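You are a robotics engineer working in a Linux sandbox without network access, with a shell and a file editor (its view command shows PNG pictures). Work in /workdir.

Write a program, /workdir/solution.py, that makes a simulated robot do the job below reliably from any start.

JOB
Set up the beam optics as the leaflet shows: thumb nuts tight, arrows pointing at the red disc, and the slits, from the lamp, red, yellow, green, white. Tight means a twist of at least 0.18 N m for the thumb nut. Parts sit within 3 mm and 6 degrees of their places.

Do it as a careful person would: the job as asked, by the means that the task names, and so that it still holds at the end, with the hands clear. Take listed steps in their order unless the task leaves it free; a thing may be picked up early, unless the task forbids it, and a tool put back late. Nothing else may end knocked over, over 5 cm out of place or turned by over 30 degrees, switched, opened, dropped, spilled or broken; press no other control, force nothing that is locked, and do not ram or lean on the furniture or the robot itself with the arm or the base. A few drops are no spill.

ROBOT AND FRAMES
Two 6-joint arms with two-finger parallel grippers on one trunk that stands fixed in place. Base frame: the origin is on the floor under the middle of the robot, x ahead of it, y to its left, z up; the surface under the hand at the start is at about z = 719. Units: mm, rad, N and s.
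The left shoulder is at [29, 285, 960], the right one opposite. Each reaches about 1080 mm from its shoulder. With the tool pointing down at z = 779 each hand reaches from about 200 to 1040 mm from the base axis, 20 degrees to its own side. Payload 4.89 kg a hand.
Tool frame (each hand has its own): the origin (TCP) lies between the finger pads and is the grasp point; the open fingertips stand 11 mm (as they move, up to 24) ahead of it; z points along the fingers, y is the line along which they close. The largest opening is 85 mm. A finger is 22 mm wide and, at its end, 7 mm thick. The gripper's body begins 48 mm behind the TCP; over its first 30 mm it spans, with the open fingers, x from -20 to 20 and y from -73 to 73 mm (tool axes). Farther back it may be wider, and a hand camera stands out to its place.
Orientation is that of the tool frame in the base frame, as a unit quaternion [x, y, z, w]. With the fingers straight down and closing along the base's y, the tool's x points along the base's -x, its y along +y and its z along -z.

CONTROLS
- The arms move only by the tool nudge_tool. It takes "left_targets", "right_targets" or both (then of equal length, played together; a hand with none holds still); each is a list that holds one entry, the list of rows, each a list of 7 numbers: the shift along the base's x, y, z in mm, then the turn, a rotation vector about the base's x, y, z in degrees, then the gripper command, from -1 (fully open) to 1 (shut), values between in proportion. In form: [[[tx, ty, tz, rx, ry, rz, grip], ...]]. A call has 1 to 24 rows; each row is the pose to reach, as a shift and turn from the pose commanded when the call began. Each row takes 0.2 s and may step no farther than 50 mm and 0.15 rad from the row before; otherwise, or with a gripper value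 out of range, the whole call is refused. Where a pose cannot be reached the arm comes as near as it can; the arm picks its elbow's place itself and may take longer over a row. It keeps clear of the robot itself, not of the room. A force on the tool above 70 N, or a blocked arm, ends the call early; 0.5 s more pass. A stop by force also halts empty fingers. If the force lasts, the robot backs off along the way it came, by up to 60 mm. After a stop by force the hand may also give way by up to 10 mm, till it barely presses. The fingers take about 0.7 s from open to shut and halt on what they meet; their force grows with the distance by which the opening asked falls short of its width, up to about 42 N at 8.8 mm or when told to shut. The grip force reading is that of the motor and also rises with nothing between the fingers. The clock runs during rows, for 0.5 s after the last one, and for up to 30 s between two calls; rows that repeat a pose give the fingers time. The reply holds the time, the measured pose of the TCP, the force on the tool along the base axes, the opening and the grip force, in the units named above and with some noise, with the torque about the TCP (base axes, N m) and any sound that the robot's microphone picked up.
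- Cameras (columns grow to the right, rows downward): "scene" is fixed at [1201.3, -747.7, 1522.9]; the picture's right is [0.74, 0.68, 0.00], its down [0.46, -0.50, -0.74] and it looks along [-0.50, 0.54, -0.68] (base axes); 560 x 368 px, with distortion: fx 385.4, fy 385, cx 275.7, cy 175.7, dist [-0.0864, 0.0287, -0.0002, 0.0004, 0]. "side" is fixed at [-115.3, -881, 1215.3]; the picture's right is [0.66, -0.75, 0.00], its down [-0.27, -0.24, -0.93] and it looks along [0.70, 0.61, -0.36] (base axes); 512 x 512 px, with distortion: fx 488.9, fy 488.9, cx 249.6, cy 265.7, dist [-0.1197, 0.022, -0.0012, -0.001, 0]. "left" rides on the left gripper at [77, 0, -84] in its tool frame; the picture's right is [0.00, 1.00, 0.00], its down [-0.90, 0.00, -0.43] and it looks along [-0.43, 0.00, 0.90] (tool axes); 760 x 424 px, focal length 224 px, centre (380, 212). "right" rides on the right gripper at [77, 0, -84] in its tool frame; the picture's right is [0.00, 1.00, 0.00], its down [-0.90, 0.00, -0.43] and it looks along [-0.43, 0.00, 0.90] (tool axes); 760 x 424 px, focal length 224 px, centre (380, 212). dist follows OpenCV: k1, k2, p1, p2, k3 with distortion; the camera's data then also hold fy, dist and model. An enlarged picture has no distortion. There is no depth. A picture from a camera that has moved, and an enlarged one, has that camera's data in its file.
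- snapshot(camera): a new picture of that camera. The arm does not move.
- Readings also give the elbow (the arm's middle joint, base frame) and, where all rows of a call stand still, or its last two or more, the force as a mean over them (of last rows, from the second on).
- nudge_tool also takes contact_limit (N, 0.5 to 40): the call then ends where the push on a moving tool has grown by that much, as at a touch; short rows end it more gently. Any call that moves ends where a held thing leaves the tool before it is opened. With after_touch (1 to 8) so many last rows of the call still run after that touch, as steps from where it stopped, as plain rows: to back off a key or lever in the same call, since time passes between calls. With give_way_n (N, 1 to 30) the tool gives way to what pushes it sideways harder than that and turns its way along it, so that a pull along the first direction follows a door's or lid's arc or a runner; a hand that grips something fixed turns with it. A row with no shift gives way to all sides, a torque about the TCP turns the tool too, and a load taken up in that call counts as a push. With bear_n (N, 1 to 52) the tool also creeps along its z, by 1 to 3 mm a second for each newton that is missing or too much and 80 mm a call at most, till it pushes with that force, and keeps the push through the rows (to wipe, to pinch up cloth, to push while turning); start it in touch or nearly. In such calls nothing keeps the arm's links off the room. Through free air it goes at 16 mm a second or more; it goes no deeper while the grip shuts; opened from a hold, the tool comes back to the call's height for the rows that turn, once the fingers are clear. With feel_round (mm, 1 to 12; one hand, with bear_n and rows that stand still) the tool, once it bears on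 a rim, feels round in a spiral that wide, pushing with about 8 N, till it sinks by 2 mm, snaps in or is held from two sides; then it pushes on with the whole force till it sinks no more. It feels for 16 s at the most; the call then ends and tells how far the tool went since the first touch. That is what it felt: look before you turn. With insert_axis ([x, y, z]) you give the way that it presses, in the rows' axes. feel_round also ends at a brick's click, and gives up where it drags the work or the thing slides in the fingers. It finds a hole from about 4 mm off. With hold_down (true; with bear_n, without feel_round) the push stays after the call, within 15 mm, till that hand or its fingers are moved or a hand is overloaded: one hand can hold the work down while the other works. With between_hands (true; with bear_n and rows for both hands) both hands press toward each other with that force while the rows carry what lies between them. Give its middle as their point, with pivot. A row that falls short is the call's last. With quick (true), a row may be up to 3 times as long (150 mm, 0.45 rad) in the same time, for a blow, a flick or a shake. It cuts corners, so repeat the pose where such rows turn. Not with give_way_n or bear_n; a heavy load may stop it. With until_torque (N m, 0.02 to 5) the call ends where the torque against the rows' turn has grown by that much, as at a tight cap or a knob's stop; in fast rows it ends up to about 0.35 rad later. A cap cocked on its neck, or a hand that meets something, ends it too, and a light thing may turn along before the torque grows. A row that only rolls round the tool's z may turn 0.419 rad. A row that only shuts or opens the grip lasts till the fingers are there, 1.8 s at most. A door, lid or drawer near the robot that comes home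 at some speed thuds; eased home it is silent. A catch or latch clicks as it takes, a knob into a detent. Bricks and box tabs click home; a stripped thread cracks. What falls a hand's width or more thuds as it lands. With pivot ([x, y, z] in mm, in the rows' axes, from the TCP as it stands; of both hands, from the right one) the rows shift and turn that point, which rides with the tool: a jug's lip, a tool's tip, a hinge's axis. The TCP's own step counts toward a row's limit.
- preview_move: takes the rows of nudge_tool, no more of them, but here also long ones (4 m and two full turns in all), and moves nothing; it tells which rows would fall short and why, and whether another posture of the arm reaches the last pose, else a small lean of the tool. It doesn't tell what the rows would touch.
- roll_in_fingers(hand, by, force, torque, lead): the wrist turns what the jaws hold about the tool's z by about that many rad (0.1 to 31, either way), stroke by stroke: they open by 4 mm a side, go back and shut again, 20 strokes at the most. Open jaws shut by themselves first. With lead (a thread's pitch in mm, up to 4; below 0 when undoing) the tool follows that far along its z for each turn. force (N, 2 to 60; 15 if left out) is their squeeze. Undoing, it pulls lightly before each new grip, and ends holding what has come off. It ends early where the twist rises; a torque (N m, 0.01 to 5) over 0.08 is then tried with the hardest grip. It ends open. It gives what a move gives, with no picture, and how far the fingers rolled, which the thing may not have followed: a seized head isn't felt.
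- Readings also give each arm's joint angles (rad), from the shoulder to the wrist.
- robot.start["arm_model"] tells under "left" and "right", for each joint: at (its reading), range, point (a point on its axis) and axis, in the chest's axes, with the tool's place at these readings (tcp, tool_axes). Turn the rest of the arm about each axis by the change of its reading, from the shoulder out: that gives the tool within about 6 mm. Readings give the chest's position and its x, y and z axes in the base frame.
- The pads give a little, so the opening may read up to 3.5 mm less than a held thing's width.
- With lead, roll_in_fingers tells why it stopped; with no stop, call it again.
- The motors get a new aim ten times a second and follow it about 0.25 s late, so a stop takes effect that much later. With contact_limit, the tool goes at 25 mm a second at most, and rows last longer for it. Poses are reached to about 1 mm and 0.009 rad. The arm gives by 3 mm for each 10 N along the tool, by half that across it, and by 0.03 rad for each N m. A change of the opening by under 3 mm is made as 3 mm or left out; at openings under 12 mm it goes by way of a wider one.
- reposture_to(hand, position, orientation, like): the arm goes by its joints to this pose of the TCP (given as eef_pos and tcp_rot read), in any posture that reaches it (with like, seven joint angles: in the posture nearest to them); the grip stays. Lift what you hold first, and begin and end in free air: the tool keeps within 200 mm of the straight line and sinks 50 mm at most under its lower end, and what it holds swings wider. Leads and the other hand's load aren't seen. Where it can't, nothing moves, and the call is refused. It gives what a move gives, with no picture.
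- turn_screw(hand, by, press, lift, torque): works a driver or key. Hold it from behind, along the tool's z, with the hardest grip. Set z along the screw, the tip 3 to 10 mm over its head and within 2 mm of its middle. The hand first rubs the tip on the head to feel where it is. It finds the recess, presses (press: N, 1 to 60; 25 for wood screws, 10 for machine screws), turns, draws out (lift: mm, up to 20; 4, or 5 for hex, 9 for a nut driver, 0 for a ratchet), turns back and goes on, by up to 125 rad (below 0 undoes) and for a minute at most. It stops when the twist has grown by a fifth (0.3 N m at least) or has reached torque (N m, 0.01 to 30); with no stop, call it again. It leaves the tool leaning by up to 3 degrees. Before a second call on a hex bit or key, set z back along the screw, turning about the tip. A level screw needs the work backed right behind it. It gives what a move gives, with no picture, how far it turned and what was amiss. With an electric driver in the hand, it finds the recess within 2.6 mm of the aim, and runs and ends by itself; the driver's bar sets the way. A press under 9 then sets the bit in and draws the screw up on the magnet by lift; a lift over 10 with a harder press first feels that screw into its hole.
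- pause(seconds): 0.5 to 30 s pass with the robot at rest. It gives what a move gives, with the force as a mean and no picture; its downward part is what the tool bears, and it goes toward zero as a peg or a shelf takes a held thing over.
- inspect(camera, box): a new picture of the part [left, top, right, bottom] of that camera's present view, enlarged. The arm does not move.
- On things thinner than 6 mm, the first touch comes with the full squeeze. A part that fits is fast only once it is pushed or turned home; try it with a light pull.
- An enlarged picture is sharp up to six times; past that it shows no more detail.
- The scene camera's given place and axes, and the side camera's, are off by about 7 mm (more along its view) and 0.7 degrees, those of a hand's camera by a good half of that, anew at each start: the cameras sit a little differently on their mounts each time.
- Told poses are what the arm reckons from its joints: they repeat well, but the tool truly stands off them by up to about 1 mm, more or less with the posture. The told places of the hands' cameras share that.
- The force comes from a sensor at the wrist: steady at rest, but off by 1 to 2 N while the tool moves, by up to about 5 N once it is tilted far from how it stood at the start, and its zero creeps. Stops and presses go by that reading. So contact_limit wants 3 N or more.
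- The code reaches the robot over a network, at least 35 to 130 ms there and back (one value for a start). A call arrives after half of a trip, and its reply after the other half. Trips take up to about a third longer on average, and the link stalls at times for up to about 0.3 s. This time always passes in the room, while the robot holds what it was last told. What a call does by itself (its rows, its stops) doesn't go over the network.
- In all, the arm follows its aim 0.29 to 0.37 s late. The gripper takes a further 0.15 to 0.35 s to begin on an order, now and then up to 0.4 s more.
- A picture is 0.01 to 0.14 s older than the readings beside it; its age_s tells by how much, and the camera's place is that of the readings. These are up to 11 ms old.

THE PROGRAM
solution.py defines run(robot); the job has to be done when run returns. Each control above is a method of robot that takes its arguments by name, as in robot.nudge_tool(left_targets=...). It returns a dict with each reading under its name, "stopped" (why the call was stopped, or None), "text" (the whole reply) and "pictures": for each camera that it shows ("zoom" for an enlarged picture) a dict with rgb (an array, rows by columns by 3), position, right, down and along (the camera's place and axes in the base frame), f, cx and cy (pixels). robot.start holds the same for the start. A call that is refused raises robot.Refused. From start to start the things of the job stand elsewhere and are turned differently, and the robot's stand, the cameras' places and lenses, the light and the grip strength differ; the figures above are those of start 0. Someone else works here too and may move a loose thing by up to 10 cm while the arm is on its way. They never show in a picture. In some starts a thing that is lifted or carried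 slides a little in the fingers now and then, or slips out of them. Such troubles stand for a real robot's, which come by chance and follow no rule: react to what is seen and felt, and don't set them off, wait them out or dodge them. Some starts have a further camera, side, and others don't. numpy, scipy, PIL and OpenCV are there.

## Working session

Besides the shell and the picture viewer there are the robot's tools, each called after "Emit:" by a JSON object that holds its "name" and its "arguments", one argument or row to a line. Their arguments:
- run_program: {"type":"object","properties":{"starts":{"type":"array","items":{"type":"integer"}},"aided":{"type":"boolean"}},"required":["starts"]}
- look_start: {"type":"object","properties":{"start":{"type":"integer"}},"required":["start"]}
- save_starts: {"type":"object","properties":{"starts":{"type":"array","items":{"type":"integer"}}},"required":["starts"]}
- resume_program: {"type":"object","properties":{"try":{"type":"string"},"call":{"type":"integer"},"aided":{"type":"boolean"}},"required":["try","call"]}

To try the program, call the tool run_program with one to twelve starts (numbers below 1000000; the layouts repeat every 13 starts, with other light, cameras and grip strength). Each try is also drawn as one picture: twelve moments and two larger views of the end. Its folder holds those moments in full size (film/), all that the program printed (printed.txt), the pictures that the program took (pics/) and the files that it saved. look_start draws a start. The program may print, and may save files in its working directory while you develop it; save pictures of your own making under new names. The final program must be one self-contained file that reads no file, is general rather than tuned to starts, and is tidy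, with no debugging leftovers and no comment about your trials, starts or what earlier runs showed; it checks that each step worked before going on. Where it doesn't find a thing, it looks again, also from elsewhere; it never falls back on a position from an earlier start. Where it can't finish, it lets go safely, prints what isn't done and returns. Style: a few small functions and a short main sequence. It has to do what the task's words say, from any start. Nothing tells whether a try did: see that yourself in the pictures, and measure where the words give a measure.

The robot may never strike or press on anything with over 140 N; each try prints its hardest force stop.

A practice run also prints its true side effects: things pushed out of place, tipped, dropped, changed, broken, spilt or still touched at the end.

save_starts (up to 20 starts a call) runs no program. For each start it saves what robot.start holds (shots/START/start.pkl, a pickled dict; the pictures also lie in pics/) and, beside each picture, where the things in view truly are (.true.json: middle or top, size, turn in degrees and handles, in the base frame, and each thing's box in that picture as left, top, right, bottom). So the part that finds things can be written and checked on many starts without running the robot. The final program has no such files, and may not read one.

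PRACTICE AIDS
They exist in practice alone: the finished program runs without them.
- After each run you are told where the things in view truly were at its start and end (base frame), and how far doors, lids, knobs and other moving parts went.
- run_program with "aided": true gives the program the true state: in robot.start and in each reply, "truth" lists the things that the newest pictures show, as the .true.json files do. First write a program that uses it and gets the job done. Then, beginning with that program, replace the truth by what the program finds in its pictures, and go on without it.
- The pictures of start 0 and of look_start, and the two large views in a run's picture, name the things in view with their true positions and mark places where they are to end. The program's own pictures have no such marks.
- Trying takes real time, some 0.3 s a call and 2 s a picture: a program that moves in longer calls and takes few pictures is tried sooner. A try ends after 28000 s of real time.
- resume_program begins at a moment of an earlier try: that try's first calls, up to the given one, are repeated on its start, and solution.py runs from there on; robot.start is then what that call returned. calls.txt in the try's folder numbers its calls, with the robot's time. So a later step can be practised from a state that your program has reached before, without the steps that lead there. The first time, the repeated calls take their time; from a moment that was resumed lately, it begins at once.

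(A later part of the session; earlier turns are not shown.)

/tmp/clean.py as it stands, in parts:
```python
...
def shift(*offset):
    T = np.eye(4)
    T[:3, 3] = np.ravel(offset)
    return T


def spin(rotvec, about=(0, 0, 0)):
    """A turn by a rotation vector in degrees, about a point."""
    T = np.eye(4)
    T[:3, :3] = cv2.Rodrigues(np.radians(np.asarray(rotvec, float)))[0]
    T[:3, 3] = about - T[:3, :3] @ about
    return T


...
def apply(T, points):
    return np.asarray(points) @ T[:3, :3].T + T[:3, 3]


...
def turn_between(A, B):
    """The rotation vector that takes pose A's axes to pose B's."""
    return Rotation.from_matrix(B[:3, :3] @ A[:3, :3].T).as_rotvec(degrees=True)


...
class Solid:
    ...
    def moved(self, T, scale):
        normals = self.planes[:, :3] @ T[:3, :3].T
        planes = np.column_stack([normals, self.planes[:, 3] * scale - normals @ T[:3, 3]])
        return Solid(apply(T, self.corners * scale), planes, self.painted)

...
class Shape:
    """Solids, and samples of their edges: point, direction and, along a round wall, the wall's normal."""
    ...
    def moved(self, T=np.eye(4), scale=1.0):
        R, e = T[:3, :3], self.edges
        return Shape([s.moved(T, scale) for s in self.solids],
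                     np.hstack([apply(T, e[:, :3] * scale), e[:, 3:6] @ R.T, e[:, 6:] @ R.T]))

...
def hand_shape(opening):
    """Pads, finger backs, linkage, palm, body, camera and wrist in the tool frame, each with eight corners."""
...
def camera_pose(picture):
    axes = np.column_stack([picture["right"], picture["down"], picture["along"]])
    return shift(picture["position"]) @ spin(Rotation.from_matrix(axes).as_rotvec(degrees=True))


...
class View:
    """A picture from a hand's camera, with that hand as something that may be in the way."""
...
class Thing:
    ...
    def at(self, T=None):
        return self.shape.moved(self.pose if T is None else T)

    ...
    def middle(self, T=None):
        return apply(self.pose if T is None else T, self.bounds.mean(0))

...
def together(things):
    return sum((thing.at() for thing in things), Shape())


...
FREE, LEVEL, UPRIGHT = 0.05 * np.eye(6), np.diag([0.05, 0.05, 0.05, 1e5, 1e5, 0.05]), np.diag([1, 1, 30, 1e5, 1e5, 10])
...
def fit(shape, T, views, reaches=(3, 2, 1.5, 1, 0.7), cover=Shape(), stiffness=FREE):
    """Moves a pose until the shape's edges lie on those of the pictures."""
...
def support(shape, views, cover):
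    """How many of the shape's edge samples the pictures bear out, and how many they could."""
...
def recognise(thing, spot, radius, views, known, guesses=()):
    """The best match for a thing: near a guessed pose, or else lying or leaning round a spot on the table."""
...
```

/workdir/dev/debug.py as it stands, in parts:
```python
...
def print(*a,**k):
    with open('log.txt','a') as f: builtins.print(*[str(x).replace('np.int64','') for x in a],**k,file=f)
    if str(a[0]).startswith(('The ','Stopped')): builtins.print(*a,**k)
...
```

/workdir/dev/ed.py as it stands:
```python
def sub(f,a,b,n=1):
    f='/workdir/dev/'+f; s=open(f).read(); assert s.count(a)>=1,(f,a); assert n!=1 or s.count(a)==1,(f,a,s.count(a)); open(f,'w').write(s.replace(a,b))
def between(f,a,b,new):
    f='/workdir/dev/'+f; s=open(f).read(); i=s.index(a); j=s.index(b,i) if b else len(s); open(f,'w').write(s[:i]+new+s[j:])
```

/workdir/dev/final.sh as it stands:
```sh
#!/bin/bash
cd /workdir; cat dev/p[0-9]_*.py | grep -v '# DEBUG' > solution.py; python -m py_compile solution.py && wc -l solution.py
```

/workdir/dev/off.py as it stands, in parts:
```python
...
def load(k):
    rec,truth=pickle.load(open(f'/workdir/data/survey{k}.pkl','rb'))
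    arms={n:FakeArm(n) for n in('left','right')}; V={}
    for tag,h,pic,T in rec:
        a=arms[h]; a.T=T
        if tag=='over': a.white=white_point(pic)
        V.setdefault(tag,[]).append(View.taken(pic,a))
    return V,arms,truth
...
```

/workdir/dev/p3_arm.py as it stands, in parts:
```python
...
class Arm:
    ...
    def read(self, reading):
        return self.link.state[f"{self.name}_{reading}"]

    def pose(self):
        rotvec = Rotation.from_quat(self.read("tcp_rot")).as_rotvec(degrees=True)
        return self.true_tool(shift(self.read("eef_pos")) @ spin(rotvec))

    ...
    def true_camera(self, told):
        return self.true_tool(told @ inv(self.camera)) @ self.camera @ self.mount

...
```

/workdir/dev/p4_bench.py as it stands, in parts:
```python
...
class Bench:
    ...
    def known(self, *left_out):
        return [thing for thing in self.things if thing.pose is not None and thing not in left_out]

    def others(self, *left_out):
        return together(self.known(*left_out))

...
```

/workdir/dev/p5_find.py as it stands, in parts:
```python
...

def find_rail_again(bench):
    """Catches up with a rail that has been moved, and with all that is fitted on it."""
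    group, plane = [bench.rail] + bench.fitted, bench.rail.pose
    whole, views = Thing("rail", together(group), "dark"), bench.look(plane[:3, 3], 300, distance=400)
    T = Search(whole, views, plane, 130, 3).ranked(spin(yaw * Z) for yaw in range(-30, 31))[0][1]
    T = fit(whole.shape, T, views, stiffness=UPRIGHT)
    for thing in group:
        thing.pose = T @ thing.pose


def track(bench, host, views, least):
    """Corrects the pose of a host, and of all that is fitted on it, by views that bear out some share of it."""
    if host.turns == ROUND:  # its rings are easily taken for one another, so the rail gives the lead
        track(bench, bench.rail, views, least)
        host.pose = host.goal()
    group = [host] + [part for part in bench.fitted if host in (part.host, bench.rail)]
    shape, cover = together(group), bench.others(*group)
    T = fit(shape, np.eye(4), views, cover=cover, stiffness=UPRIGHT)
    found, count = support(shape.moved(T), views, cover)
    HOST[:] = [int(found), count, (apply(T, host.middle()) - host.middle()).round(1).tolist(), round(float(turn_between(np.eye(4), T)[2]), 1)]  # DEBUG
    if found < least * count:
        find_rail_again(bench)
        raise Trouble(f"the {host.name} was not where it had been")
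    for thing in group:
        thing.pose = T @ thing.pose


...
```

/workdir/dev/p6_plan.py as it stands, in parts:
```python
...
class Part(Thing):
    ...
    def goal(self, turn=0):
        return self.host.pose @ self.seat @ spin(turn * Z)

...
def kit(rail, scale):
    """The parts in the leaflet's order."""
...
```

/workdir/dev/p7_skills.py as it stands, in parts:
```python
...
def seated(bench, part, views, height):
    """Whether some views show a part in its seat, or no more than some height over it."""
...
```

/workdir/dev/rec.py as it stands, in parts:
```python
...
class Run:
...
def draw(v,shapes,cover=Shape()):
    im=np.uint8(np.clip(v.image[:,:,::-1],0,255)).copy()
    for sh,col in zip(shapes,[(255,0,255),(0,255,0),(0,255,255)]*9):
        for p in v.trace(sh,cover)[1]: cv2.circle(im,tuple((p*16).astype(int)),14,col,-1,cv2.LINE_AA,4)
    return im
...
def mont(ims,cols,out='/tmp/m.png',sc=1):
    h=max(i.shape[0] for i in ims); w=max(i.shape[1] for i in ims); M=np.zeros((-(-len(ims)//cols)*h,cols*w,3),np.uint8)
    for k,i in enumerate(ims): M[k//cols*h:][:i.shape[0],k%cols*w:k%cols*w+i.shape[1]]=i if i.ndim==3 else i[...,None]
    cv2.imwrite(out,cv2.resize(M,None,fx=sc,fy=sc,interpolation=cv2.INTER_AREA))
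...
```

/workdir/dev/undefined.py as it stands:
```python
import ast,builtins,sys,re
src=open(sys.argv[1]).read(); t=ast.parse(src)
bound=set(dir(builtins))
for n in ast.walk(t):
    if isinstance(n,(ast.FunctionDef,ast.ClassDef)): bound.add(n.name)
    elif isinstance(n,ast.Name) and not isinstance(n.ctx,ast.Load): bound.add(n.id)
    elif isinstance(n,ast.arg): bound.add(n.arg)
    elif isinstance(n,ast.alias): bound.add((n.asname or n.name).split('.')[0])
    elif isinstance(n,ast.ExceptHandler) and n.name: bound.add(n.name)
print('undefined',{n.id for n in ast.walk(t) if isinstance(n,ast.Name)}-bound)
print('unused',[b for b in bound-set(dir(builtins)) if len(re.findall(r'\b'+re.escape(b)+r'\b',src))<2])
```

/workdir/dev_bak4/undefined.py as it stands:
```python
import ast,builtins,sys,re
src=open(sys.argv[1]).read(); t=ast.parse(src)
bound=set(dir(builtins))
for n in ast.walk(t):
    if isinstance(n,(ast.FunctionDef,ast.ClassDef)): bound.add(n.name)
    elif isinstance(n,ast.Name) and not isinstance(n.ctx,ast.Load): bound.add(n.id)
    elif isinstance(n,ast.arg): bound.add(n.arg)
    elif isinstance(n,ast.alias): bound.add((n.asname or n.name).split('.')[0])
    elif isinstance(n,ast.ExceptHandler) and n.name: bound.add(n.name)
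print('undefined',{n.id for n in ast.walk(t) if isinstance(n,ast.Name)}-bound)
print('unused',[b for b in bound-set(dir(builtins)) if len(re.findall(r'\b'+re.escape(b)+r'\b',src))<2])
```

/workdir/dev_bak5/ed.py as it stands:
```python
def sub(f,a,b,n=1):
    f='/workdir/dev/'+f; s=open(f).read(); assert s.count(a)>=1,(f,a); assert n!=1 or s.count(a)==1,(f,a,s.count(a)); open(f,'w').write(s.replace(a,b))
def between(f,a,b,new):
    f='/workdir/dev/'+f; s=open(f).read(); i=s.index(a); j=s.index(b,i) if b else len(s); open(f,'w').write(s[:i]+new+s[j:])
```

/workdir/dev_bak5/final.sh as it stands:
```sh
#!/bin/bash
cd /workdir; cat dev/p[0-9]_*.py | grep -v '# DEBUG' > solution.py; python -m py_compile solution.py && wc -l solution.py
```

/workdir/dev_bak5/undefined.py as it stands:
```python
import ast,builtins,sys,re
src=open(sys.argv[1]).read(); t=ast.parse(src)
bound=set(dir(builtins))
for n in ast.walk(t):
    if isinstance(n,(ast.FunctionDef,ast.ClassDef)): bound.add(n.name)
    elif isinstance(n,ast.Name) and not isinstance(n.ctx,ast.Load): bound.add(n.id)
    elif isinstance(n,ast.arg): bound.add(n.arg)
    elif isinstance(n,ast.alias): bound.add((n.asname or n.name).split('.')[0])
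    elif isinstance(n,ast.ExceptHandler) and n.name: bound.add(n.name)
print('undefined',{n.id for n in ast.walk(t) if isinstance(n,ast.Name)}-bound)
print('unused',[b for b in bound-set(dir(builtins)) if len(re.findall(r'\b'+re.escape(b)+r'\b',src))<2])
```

Emit:
{"name": "run_program", "arguments": {
  "starts": [2027,2028,2029,2030,2031]
}}

```text
start 2027: the program ran to its end; ended at 1937 s after 795 calls; force stops 0; side effects: none; picture: runs/035_start2027/film.png
truly, at the start (base frame, mm): optics rail middle [875.0, 104.0, 738.0], turned -85.0 degrees; blue slit housing middle [594.0, 454.0, 749.0], turned -128.0 degrees; collimator block middle [621.0, 113.0, 740.0], turned -15.0 degrees; orange slit housing middle [698.0, -344.0, 749.0], turned 3.0 degrees; collimator block middle [803.0, -53.0, 740.0], turned -33.0 degrees; green slit card middle [879.0, -342.0, 719.0], turned 10.0 degrees; red slit card middle [975.0, -397.0, 719.0], turned 27.0 degrees; white slit card middle [624.0, -479.0, 719.0], turned -168.0 degrees; yellow slit card middle [573.0, -409.0, 719.0], turned 45.0 degrees; setting lamp middle [853.0, 457.0, 757.0], turned 72.0 degrees; light sensor middle [695.0, -207.0, 757.0], turned 166.0 degrees; sample table middle [1083.0, -304.0, 726.0], turned -64.0 degrees; test disc middle [811.0, 564.0, 719.0], turned -80.0 degrees; thumb nut middle [781.0, 170.0, 725.0], turned 103.0 degrees; thumb nut middle [632.0, -5.0, 725.0], turned -45.0 degrees; parts board middle [651.0, 391.0, 718.0], turned -76.0 degrees
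truly, at the end (base frame, mm): optics rail middle [875.0, 104.0, 738.0], turned -85.0 degrees; blue slit housing middle [862.0, 236.0, 761.0], turned -85.0 degrees; collimator block middle [893.0, -83.0, 784.0], turned -85.0 degrees; orange slit housing middle [888.0, -27.0, 761.0], turned 95.0 degrees; collimator block middle [858.0, 292.0, 784.0], turned -85.0 degrees; green slit card middle [888.0, -25.0, 786.0], turned -84.0 degrees; red slit card middle [860.0, 261.0, 786.0], turned -84.0 degrees; white slit card middle [890.0, -52.0, 786.0], turned 95.0 degrees; yellow slit card middle [863.0, 233.0, 786.0], turned -85.0 degrees; setting lamp middle [851.0, 356.0, 771.0], turned -84.0 degrees; light sensor middle [899.0, -147.0, 771.0], turned 96.0 degrees; sample table middle [875.0, 104.0, 750.0], turned -42.0 degrees; test disc middle [874.0, 105.0, 765.0], turned -119.0 degrees; thumb nut middle [868.0, 181.0, 758.0], turned 7.0 degrees; thumb nut middle [883.0, 27.0, 758.0], turned -134.0 degrees
The thumb nut of the blue housing stood 0.35 N m.
The thumb nut of the orange housing stood 0.34 N m.
The red slit card: it slipped out of the fingers.
The beam optics are set up.

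start 2028: the program ran to its end; ended at 2051 s after 829 calls; force stops 0; side effects: none; picture: runs/035_start2028/film.png
truly, at the start (base frame, mm): optics rail middle [799.0, -132.0, 741.0], turned -96.0 degrees; blue slit housing middle [623.0, -19.0, 742.0], turned 90.0 degrees; collimator block middle [750.0, 350.0, 729.0], turned 22.0 degrees; orange slit housing middle [427.0, -337.0, 742.0], turned -68.0 degrees; collimator block middle [703.0, 3.0, 743.0], turned 162.0 degrees; green slit card middle [614.0, -651.0, 725.0], turned -33.0 degrees; red slit card middle [917.0, -415.0, 725.0], turned -61.0 degrees; white slit card middle [699.0, -335.0, 725.0], turned -106.0 degrees; yellow slit card middle [766.0, -581.0, 725.0], turned 135.0 degrees; setting lamp middle [819.0, 387.0, 748.0], turned -131.0 degrees; light sensor middle [581.0, -162.0, 748.0], turned -63.0 degrees; sample table middle [702.0, -262.0, 731.0], turned -91.0 degrees; test disc middle [918.0, 342.0, 725.0], turned -37.0 degrees; thumb nut middle [781.0, 227.0, 730.0], turned -17.0 degrees; thumb nut middle [548.0, -380.0, 730.0], turned 21.0 degrees; parts board middle [651.0, 256.0, 725.0], turned -95.0 degrees
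truly, at the end (base frame, mm): optics rail middle [798.0, -132.0, 741.0], turned -96.0 degrees; blue slit housing middle [811.0, -17.0, 762.0], turned -96.0 degrees; collimator block middle [816.0, 32.0, 781.0], turned -96.0 degrees; orange slit housing middle [786.0, -248.0, 762.0], turned 84.0 degrees; collimator block middle [780.0, -297.0, 781.0], turned 84.0 degrees; green slit card middle [786.0, -246.0, 783.0], turned -96.0 degrees; red slit card middle [814.0, 5.0, 783.0], turned 84.0 degrees; white slit card middle [784.0, -270.0, 783.0], turned -96.0 degrees; yellow slit card middle [811.0, -19.0, 783.0], turned 84.0 degrees; setting lamp middle [823.0, 88.0, 770.0], turned -96.0 degrees; light sensor middle [774.0, -351.0, 770.0], turned 84.0 degrees; sample table middle [798.0, -132.0, 752.0], turned -69.0 degrees; test disc middle [798.0, -132.0, 765.0], turned -60.0 degrees; thumb nut middle [791.0, -199.0, 759.0], turned 57.0 degrees; thumb nut middle [806.0, -64.0, 759.0], turned 142.0 degrees; purple slit card middle [636.0, -587.0, 750.0], turned -6.0 degrees
The thumb nut of the blue housing stood 0.30 N m.
The thumb nut of the orange housing stood 0.35 N m.
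The lamp: it slipped out of the fingers.
The beam optics are set up.

start 2029: the program ran to its end; ended at 2194 s after 908 calls; force stops 0; side effects: none; picture: runs/035_start2029/film.png
truly, at the start (base frame, mm): optics rail middle [871.0, 178.0, 735.0], turned -83.0 degrees; blue slit housing middle [539.0, 391.0, 736.0], turned -126.0 degrees; collimator block middle [619.0, 136.0, 736.0], turned -67.0 degrees; orange slit housing middle [639.0, -14.0, 741.0], turned 111.0 degrees; collimator block middle [807.0, 50.0, 736.0], turned 31.0 degrees; green slit card middle [932.0, -367.0, 718.0], turned 179.0 degrees; red slit card middle [944.0, -283.0, 718.0], turned -150.0 degrees; white slit card middle [638.0, -256.0, 722.0], turned -30.0 degrees; yellow slit card middle [506.0, -228.0, 718.0], turned -28.0 degrees; setting lamp middle [836.0, 645.0, 742.0], turned 60.0 degrees; light sensor middle [790.0, -54.0, 742.0], turned 148.0 degrees; sample table middle [1019.0, -48.0, 724.0], turned 60.0 degrees; test disc middle [972.0, 514.0, 727.0], turned 108.0 degrees; thumb nut middle [704.0, 262.0, 733.0], turned 7.0 degrees; thumb nut middle [736.0, 157.0, 723.0], turned 137.0 degrees; parts board middle [675.0, 359.0, 717.0], turned -88.0 degrees
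truly, at the end (base frame, mm): optics rail middle [869.0, 178.0, 735.0], turned -84.0 degrees; blue slit housing middle [856.0, 295.0, 756.0], turned -84.0 degrees; collimator block middle [851.0, 345.0, 776.0], turned -84.0 degrees; orange slit housing middle [883.0, 60.0, 756.0], turned 96.0 degrees; collimator block middle [888.0, 10.0, 776.0], turned 96.0 degrees; green slit card middle [883.0, 62.0, 778.0], turned -84.0 degrees; red slit card middle [853.0, 318.0, 778.0], turned 96.0 degrees; white slit card middle [885.0, 37.0, 778.0], turned -83.0 degrees; yellow slit card middle [857.0, 293.0, 778.0], turned 96.0 degrees; setting lamp middle [844.0, 401.0, 764.0], turned -84.0 degrees; light sensor middle [895.0, -46.0, 764.0], turned 96.0 degrees; sample table middle [1019.0, -48.0, 724.0], turned 60.0 degrees; test disc middle [972.0, 514.0, 727.0], turned 108.0 degrees; thumb nut middle [877.0, 109.0, 753.0], turned 113.0 degrees; thumb nut middle [862.0, 246.0, 753.0], turned -89.0 degrees
The blue housing: it slipped out of the fingers.
The thumb nut of the blue housing stood 0.36 N m.
The thumb nut of the orange housing: it was no longer there.
The thumb nut of the orange housing stood 0.34 N m.
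Stopped, as the sensor could not be fitted. Not done: sensor, sample table, red disc.

start 2030: the program ran to its end; ended at 1733 s after 745 calls; force stops 0; side effects: none; picture: runs/035_start2030/film.png
truly, at the start (base frame, mm): optics rail middle [742.0, -126.0, 735.0], turned -93.0 degrees; blue slit housing middle [664.0, 247.0, 746.0], turned 99.0 degrees; collimator block middle [834.0, 155.0, 737.0], turned 11.0 degrees; orange slit housing middle [596.0, -226.0, 741.0], turned -175.0 degrees; collimator block middle [451.0, -267.0, 737.0], turned -169.0 degrees; green slit card middle [481.0, -644.0, 717.0], turned -117.0 degrees; red slit card middle [487.0, -340.0, 720.0], turned 41.0 degrees; white slit card middle [842.0, -404.0, 717.0], turned -172.0 degrees; yellow slit card middle [489.0, -435.0, 720.0], turned 12.0 degrees; setting lamp middle [772.0, 311.0, 743.0], turned -86.0 degrees; light sensor middle [854.0, -525.0, 743.0], turned 87.0 degrees; sample table middle [932.0, -529.0, 724.0], turned -9.0 degrees; test disc middle [924.0, 294.0, 717.0], turned 45.0 degrees; thumb nut middle [585.0, 53.0, 732.0], turned 25.0 degrees; thumb nut middle [647.0, -349.0, 723.0], turned 177.0 degrees; parts board middle [541.0, 89.0, 716.0], turned -77.0 degrees
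truly, at the end (base frame, mm): optics rail middle [741.0, -126.0, 735.0], turned -93.0 degrees; blue slit housing middle [749.0, 0.0, 757.0], turned -93.0 degrees; collimator block middle [752.0, 54.0, 779.0], turned 86.0 degrees; orange slit housing middle [734.0, -253.0, 757.0], turned 87.0 degrees; collimator block middle [731.0, -306.0, 779.0], turned -94.0 degrees; green slit card middle [735.0, -250.0, 781.0], turned -93.0 degrees; red slit card middle [750.0, 24.0, 781.0], turned 87.0 degrees; white slit card middle [733.0, -277.0, 781.0], turned -93.0 degrees; yellow slit card middle [748.0, -2.0, 781.0], turned 87.0 degrees; setting lamp middle [756.0, 115.0, 767.0], turned -94.0 degrees; light sensor middle [728.0, -368.0, 767.0], turned 86.0 degrees; sample table middle [741.0, -126.0, 747.0], turned 28.0 degrees; test disc middle [741.0, -126.0, 762.0], turned 18.0 degrees; thumb nut middle [737.0, -200.0, 754.0], turned -49.0 degrees; thumb nut middle [746.0, -52.0, 754.0], turned -88.0 degrees; purple slit card middle [650.0, -662.0, 745.0], turned -11.0 degrees
The thumb nut of the blue housing stood 0.29 N m.
The thumb nut of the orange housing stood 0.31 N m.
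The lamp: it was no longer there.
The beam optics are set up.

start 2031: the program ran to its end; ended at 1831 s after 774 calls; force stops 0; side effects: none; picture: runs/035_start2031/film.png
truly, at the start (base frame, mm): optics rail middle [862.0, -112.0, 743.0], turned -95.0 degrees; blue slit housing middle [701.0, -97.0, 743.0], turned 45.0 degrees; collimator block middle [585.0, -191.0, 744.0], turned -94.0 degrees; orange slit housing middle [756.0, -268.0, 750.0], turned 101.0 degrees; collimator block middle [598.0, -100.0, 744.0], turned -124.0 degrees; green slit card middle [570.0, -560.0, 726.0], turned -29.0 degrees; red slit card middle [495.0, -233.0, 726.0], turned 7.0 degrees; white slit card middle [830.0, -572.0, 726.0], turned 98.0 degrees; yellow slit card middle [840.0, -678.0, 726.0], turned 37.0 degrees; setting lamp middle [886.0, 218.0, 759.0], turned 160.0 degrees; light sensor middle [551.0, -478.0, 750.0], turned -135.0 degrees; sample table middle [971.0, -530.0, 732.0], turned 73.0 degrees; test disc middle [984.0, 166.0, 726.0], turned -35.0 degrees; thumb nut middle [773.0, 10.0, 731.0], turned 165.0 degrees; thumb nut middle [509.0, -368.0, 731.0], turned -126.0 degrees; parts board middle [685.0, 192.0, 725.0], turned -104.0 degrees
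truly, at the end (base frame, mm): optics rail middle [861.0, -111.0, 743.0], turned -95.0 degrees; blue slit housing middle [872.0, 3.0, 763.0], turned -95.0 degrees; collimator block middle [846.0, -275.0, 782.0], turned -95.0 degrees; orange slit housing middle [851.0, -226.0, 763.0], turned 85.0 degrees; collimator block middle [876.0, 51.0, 782.0], turned -95.0 degrees; green slit card middle [851.0, -223.0, 784.0], turned -95.0 degrees; red slit card middle [874.0, 25.0, 784.0], turned 85.0 degrees; white slit card middle [849.0, -248.0, 784.0], turned -95.0 degrees; yellow slit card middle [871.0, 1.0, 784.0], turned 85.0 degrees; setting lamp middle [882.0, 107.0, 771.0], turned -96.0 degrees; light sensor middle [841.0, -330.0, 771.0], turned 84.0 degrees; sample table middle [861.0, -112.0, 753.0], turned 98.0 degrees; test disc middle [861.0, -111.0, 766.0], turned -11.0 degrees; thumb nut middle [867.0, -45.0, 760.0], turned 77.0 degrees; thumb nut middle [855.0, -178.0, 760.0], turned -121.0 degrees; purple slit card middle [707.0, -597.0, 751.0], turned -4.0 degrees
The thumb nut of the blue housing stood 0.25 N m.
The thumb nut of the orange housing stood 0.25 N m.
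The beam optics are set up.
```

```bash
cd /workdir; cat > /tmp/s5.py <<'E'
import sys; sys.argv=['','035_start2029']
exec(open('/workdir/dev/recal.py').read())
parts=kit(b.rail,b.scale); b.things=[b.rail,L,*parts]
for q in parts[:12]: q.pose=q.goal()
b.fitted=parts[:11]; p=parts[11]; Z_=[f for f in files if 'zoom' in f]
def V(f,a,op=52):
    j=json.load(open(f)); pose=camera_pose(j)
    return View(cv2.GaussianBlur(np.float32(cv2.imread(f[:-5]+'.png')[:,:,::-1]/a.white),(0,0),.8),a.true_camera(pose),j['f'],np.array([j['cx'],j['cy']])-.5,Shape(hand_shape(op).solids[:7]).moved(pose@inv(a.camera)))
far=[i for i in range(len(Z_)-64,len(Z_)-2) if all(norm(np.array(json.load(open(f))['position'])-p.middle())>230 for f in Z_[i:i+3])]
for i in far[::2]:
    ms=[]
    for a in b.arms:
        vs=[V(f,a) for f in Z_[i:i+3]][::-1]; ms.append((recognise(p,np.append(p.middle(p.goal())[:2],b.level),40,vs,b.known(p),[p.goal()]),vs,a))
    m,vs,a=max(ms,key=lambda x:x[0].likeness); p.pose=m.pose; ok=seated(b,p,vs,0); ax=inv(p.goal())@p.pose
    print(Z_[i][-13:],a.name,round(m.likeness,2),ok,(p.middle()-p.middle(p.goal())).round(1),turn_between(p.goal(),p.pose).round(1),b.rail.pose[:3,3],support(together([b.rail]+b.fitted),vs,p.at()))
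mont([draw(v,[p.at(),b.rail.at()])[:,130:630] for v in vs],3,sc=.8)
E
python /tmp/s5.py | tail -7
```

```text
['000_left.json', '000_scene.json', '000_side.json', '000_right.json', '002_left.json', '004_right.json', '008_zoom.json', '011_zoom.json']
[870.83 177.58 732.74] 0.9573951184547081 [array([0.36, 1.3 , 0.93]), array([-1.77, -2.05, -3.39])] [np.float64(0.009829932646621208), np.float64(-0.028946325461587846)] [937.68 221.05 716.16]
768_zoom.json right 0.86 True [ 0.3 -0.  -0.1] [ 0.2 -0.   0.1] [869.64 176.79 732.99] (np.int64(2411), 2917)
813_zoom.json right 0.86 True [ 0.1  0.2 -0.3] [ 0.2 -0.3  0.2] [869.89 176.77 733.01] (np.int64(2449), 2907)
860_zoom.json right 0.88 True [ 0.3 -0.  -0.1] [ 0.2 -0.   0. ] [869.69 176.74 733.2 ] (np.int64(2488), 2917)
905_zoom.json right 0.87 True [ 0.1  0.1 -0.3] [ 0.2  0.  -0.4] [869.63 176.75 733.16] (np.int64(2445), 2915)
950_zoom.json right 0.88 True [-0.   0.2 -0.4] [ 0.3 -0.   0. ] [869.65 176.63 733.33] (np.int64(2462), 2908)
```

View /tmp/m.png

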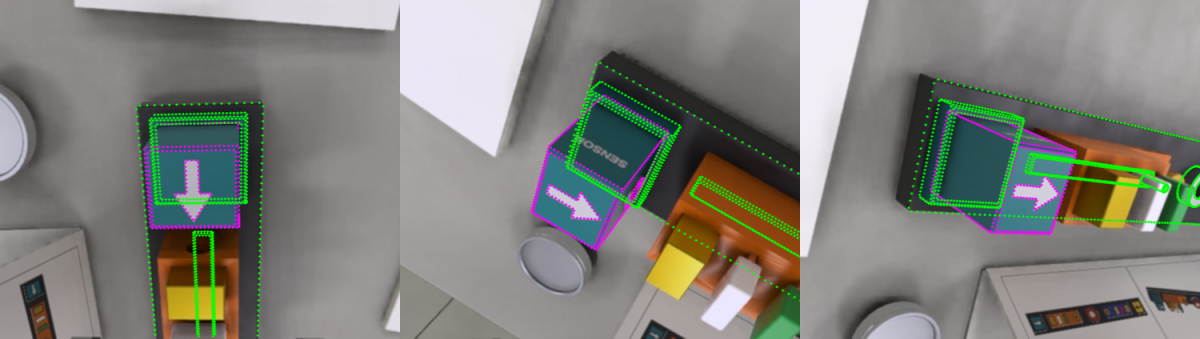

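```bash
cd /workdir; python - <<'E'
s=open('/tmp/s5.py').read()
s=s.replace("far=[","rail0=b.rail.pose.copy()\nfar=[").replace("far[::2]","far[-1:]").rsplit('mont(',1)[0]+'''
true=p.pose; now=b.rail.pose.copy()
for k in (1,1.5,2):
    b.rail.pose=now
    for q in b.fitted: q.pose=q.goal()
    b.rail.pose=shift(k*(rail0-now)[:3,3])@spin(k*turn_between(now,rail0),now[:3,3])@now
    out=[]
    for _ in range(3): ok=seated(b,p,vs,0); out.append((bool(ok),(p.middle()-p.middle(p.goal())).round(1).tolist()))
    print('stale x',k,out)
'''
open('/tmp/s6.py','w').write(s)
E
python /tmp/s6.py | tail -3; python - <<'E'
exec(open('/workdir/dev/ed.py').read())
sub('p5_find.py','''        track(bench, bench.rail, views, least)
        host.pose = host.goal()
    group = [host] + [part for part in bench.fitted if host in (part.host, bench.rail)]
''','''        track(bench, bench.rail, views, least)
    group = assembly(bench, host)
''')
sub('p5_find.py','''    group, plane = [bench.rail] + bench.fitted, bench.rail.pose
''','''    group, plane = assembly(bench, bench.rail), bench.rail.pose
''')
sub('p5_find.py','''def find_rail_again(bench):''','''def assembly(bench, host):
    """A host and all that is fitted on it, each part reckoned to be right in its seat."""
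    parts = [part for part in bench.fitted if host in (part.host, bench.rail)]
    for part in parts:
        part.pose = part.goal()
    return [host] + parts


def find_rail_again(bench):''')
E
echo after; python /tmp/s6.py | tail -3; python /tmp/s4.py | grep new | cut -c1-30 | tr '\n' ' '
```

```text
stale x 1 [(False, [-2.8, -0.7, -0.0]), (False, [-2.8, -0.6, -0.1]), (False, [-2.8, -0.6, -0.1])]
stale x 1.5 [(False, [-4.0, -1.0, 0.1]), (False, [-4.0, -1.0, -0.0]), (False, [-4.0, -1.0, -0.1])]
stale x 2 [(False, [-5.3, -1.6, 0.2]), (False, [-5.3, -1.5, 0.1]), (False, [-5.2, -1.5, 0.1])]
after
950_zoom.json right 0.87 True [-0.  -0.  -0.1] [ 0.3 -0.1  0. ] [869.7  176.81 733.03] (np.int64(2445), 2908)
stale x 1 [(True, [-0.0, -0.0, -0.1]), (True, [-0.0, 0.1, -0.3]), (True, [-0.0, 0.2, -0.4])]
stale x 1.5 [(True, [-1.2, -0.4, 0.2]), (True, [-0.0, 0.0, -0.1]), (True, [-0.0, 0.1, -0.3])]
   new [-2.5  0.   0. ] (np.in    new [-2.5 -0.2  0. ] (np.in    new [-1.9  0.1  0. ] (np.in    new [-1.7 -0.1 -0. ] (np.in    new [-1.9 -0.1  0.5] (np.in    new [-2.  -0.6  0.4] (np.in    new [-1.9 -0.6  0.4] (np.in Traceback (most recent call last):
  File "/tmp/s6.py", line 24, in <module>
    for _ in range(3): ok=seated(b,p,vs,0); out.append((bool(ok),(p.middle()-p.middle(p.goal())).round(1).tolist()))
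                          ~~~~~~^^^^^^^^^^
  File "/workdir/dev/p7_skills.py", line 12, in seated
    track(bench, part.host, views, 0.52)
    ~~~~~^^^^^^^^^^^^^^^^^^^^^^^^^^^^^^^
  File "/workdir/dev/p5_find.py", line 87, in track
    raise Trouble(f"the {host.name} was not where it had been")
Trouble: the rail was not where it had been
```

```bash
cd /workdir; python - <<'E'
exec(open('/workdir/dev/ed.py').read())
sub('p7_skills.py','''    track(bench, part.host, views, 0.52)
''','''    for host in dict.fromkeys((bench.rail, part.host)):
        track(bench, host, views, 0.52)
''')
E
cat > dev/t_seated.py <<'E'
exec(open('/workdir/dev/rec.py').read())
for tag in sys.argv[1:]:
    R=Run(tag); sup=[]; offs=[]; bad=[]; mv=[]; t0=time.time()
    for r,nxt in zip(R.recs,R.recs[1:]):
        if r['kind']=='examine' and nxt['part']!=r['part']:
            b,p,vs=R.at(r); p.pose=fit(p.shape,p.goal(),vs,cover=b.others(p)); ends=apply(b.rail.pose,[235*X,-235*X])
            try: ok=seated(b,p,vs,0)
            except Trouble as t: ok=False
            g=[b.rail]+b.fitted; f,c=support(together(g),vs,b.others(*g)); sup.append(f/c); offs.append(norm((p.middle()-p.middle(p.goal()))[:2])); mv.append(norm(apply(b.rail.pose,[235*X,-235*X])-ends,axis=1).max())
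            if not ok: bad.append(p.name)
    print(tag,len(sup),'min support %.2f max off %.1f rail end moved max %.1f mean %.1f'%(min(sup),max(offs),max(mv),np.mean(mv)),bad,flush=True)
E
python dev/t_seated.py 029_start100 029_start101 029_start102 029_start103 027_start98 & python dev/t_seated.py 029_start106 029_start109 029_start110 027_start99; wait
```

```text
029_start106 19 min support 0.80 max off 0.7 rail end moved max 3.8 mean 0.9 []
029_start100 19 min support 0.71 max off 0.7 rail end moved max 1.5 mean 1.0 []
029_start109 19 min support 0.81 max off 0.7 rail end moved max 1.5 mean 0.7 []
029_start101 19 min support 0.73 max off 0.6 rail end moved max 2.8 mean 1.2 []
029_start102 19 min support 0.73 max off 0.9 rail end moved max 1.6 mean 0.7 []
029_start110 19 min support 0.77 max off 1.0 rail end moved max 2.7 mean 1.0 []
027_start99 19 min support 0.76 max off 0.7 rail end moved max 1.8 mean 1.1 []
029_start103 19 min support 0.71 max off 0.7 rail end moved max 1.3 mean 0.8 []
027_start98 19 min support 0.77 max off 0.7 rail end moved max 1.3 mean 0.8 []
```

```bash
cd /workdir; cat > dev/t_seq.py <<'E'
exec(open('/workdir/dev/rec.py').read())
res={}
for tag in sys.argv[1:]:
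    R=Run(tag); rs=[r for r,n in zip(R.recs,R.recs[1:]) if r['kind']=='examine' and n['part']!=r['part']][:14]; data=[]
    for r in rs:
        b,p,vs=R.at(r); data.append((p,vs,fit(p.shape,p.goal(),vs,cover=b.others(p))))
    for mode,lead,yaw in (('host',0,10),('lead',1,10),('lead1500',1,1500),('lead5000',1,5000)):
        R.at(rs[0]); b.fitted=[]; e=[]
        for p,vs,T in data:
            p.pose=T; e.append(norm((p.middle()-p.middle(p.goal()))[:2]))
            for h in dict.fromkeys((b.rail,p.host)[1-lead:]):
                UPRIGHT[5,5]=yaw if h is b.rail else 10; track(b,h,vs,.3)
            p.pose=p.goal(); b.fitted.append(p)
        res.setdefault(mode,[]).append(e)
for k,v in res.items(): print(f'{k:9}','mean %.2f'%np.mean(v),'max/part',np.max(v,0).round(1))
E
python dev/t_seq.py 029_start100 029_start101 029_start102 029_start103 027_start98 > /tmp/a.txt & python dev/t_seq.py 029_start106 029_start109 029_start110 027_start99; wait; cat /tmp/a.txt
```

```text
host      mean 0.61 max/part [1.1 0.5 1.1 0.8 1.2 1.  0.6 0.9 1.3 0.5 1.6 1.6 1.2 1.1]
lead      mean 0.69 max/part [1.1 0.5 1.1 0.8 1.2 1.5 1.8 0.8 1.4 0.5 1.2 1.5 1.2 1.1]
lead1500  mean 0.67 max/part [1.1 0.5 1.1 0.8 0.9 1.1 1.6 0.8 1.1 0.5 1.2 1.4 1.2 1.1]
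lead5000  mean 0.64 max/part [1.1 0.5 1.1 0.8 0.9 0.9 1.5 0.8 1.1 0.5 1.1 1.1 1.2 1.1]
host      mean 0.55 max/part [0.7 0.9 0.7 0.9 1.2 0.8 0.8 0.6 0.8 0.7 1.4 1.4 1.2 1.2]
lead      mean 0.65 max/part [0.7 0.9 0.7 0.9 1.2 1.2 1.2 0.7 1.4 0.7 1.4 1.4 1.2 1.2]
lead1500  mean 0.62 max/part [0.7 0.9 0.7 0.9 1.2 1.2 1.1 0.7 1.4 0.7 1.4 1.5 1.2 1.2]
lead5000  mean 0.62 max/part [0.7 0.9 0.7 0.9 1.2 1.2 1.  0.7 1.4 0.7 1.4 1.5 1.2 1.1]
```

```bash
cd /workdir; dev/final.sh; python dev/undefined.py solution.py; cp solution.py final_v4.py; rm -rf dev_bak5; cp -r dev dev_bak5; sed -n '/^def assembly/,/^def find_leaflet/p' solution.py | head -36
```

```text
1560 solution.py
undefined set()
unused ['__add__', 'run', '__call__']
def assembly(bench, host):
    """A host and all that is fitted on it, each part reckoned to be right in its seat."""
    parts = [part for part in bench.fitted if host in (part.host, bench.rail)]
    for part in parts:
        part.pose = part.goal()
    return [host] + parts


def find_rail_again(bench):
    """Catches up with a rail that has been moved, and with all that is fitted on it."""
    group, plane = assembly(bench, bench.rail), bench.rail.pose
    whole, views = Thing("rail", together(group), "dark"), bench.look(plane[:3, 3], 300, distance=400)
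    T = Search(whole, views, plane, 130, 3).ranked(spin(yaw * Z) for yaw in range(-30, 31))[0][1]
    T = fit(whole.shape, T, views, stiffness=UPRIGHT)
    for thing in group:
        thing.pose = T @ thing.pose


def track(bench, host, views, least):
    """Corrects the pose of a host, and of all that is fitted on it, by views that bear out some share of it."""
    if host.turns == ROUND:  # its rings are easily taken for one another, so the rail gives the lead
        track(bench, bench.rail, views, least)
    group = assembly(bench, host)
    shape, cover = together(group), bench.others(*group)
    T = fit(shape, np.eye(4), views, cover=cover, stiffness=UPRIGHT)
    found, count = support(shape.moved(T), views, cover)
    if found < least * count:
        find_rail_again(bench)
        raise Trouble(f"the {host.name} was not where it had been")
    for thing in group:
        thing.pose = T @ thing.pose


def find_leaflet(bench):
```

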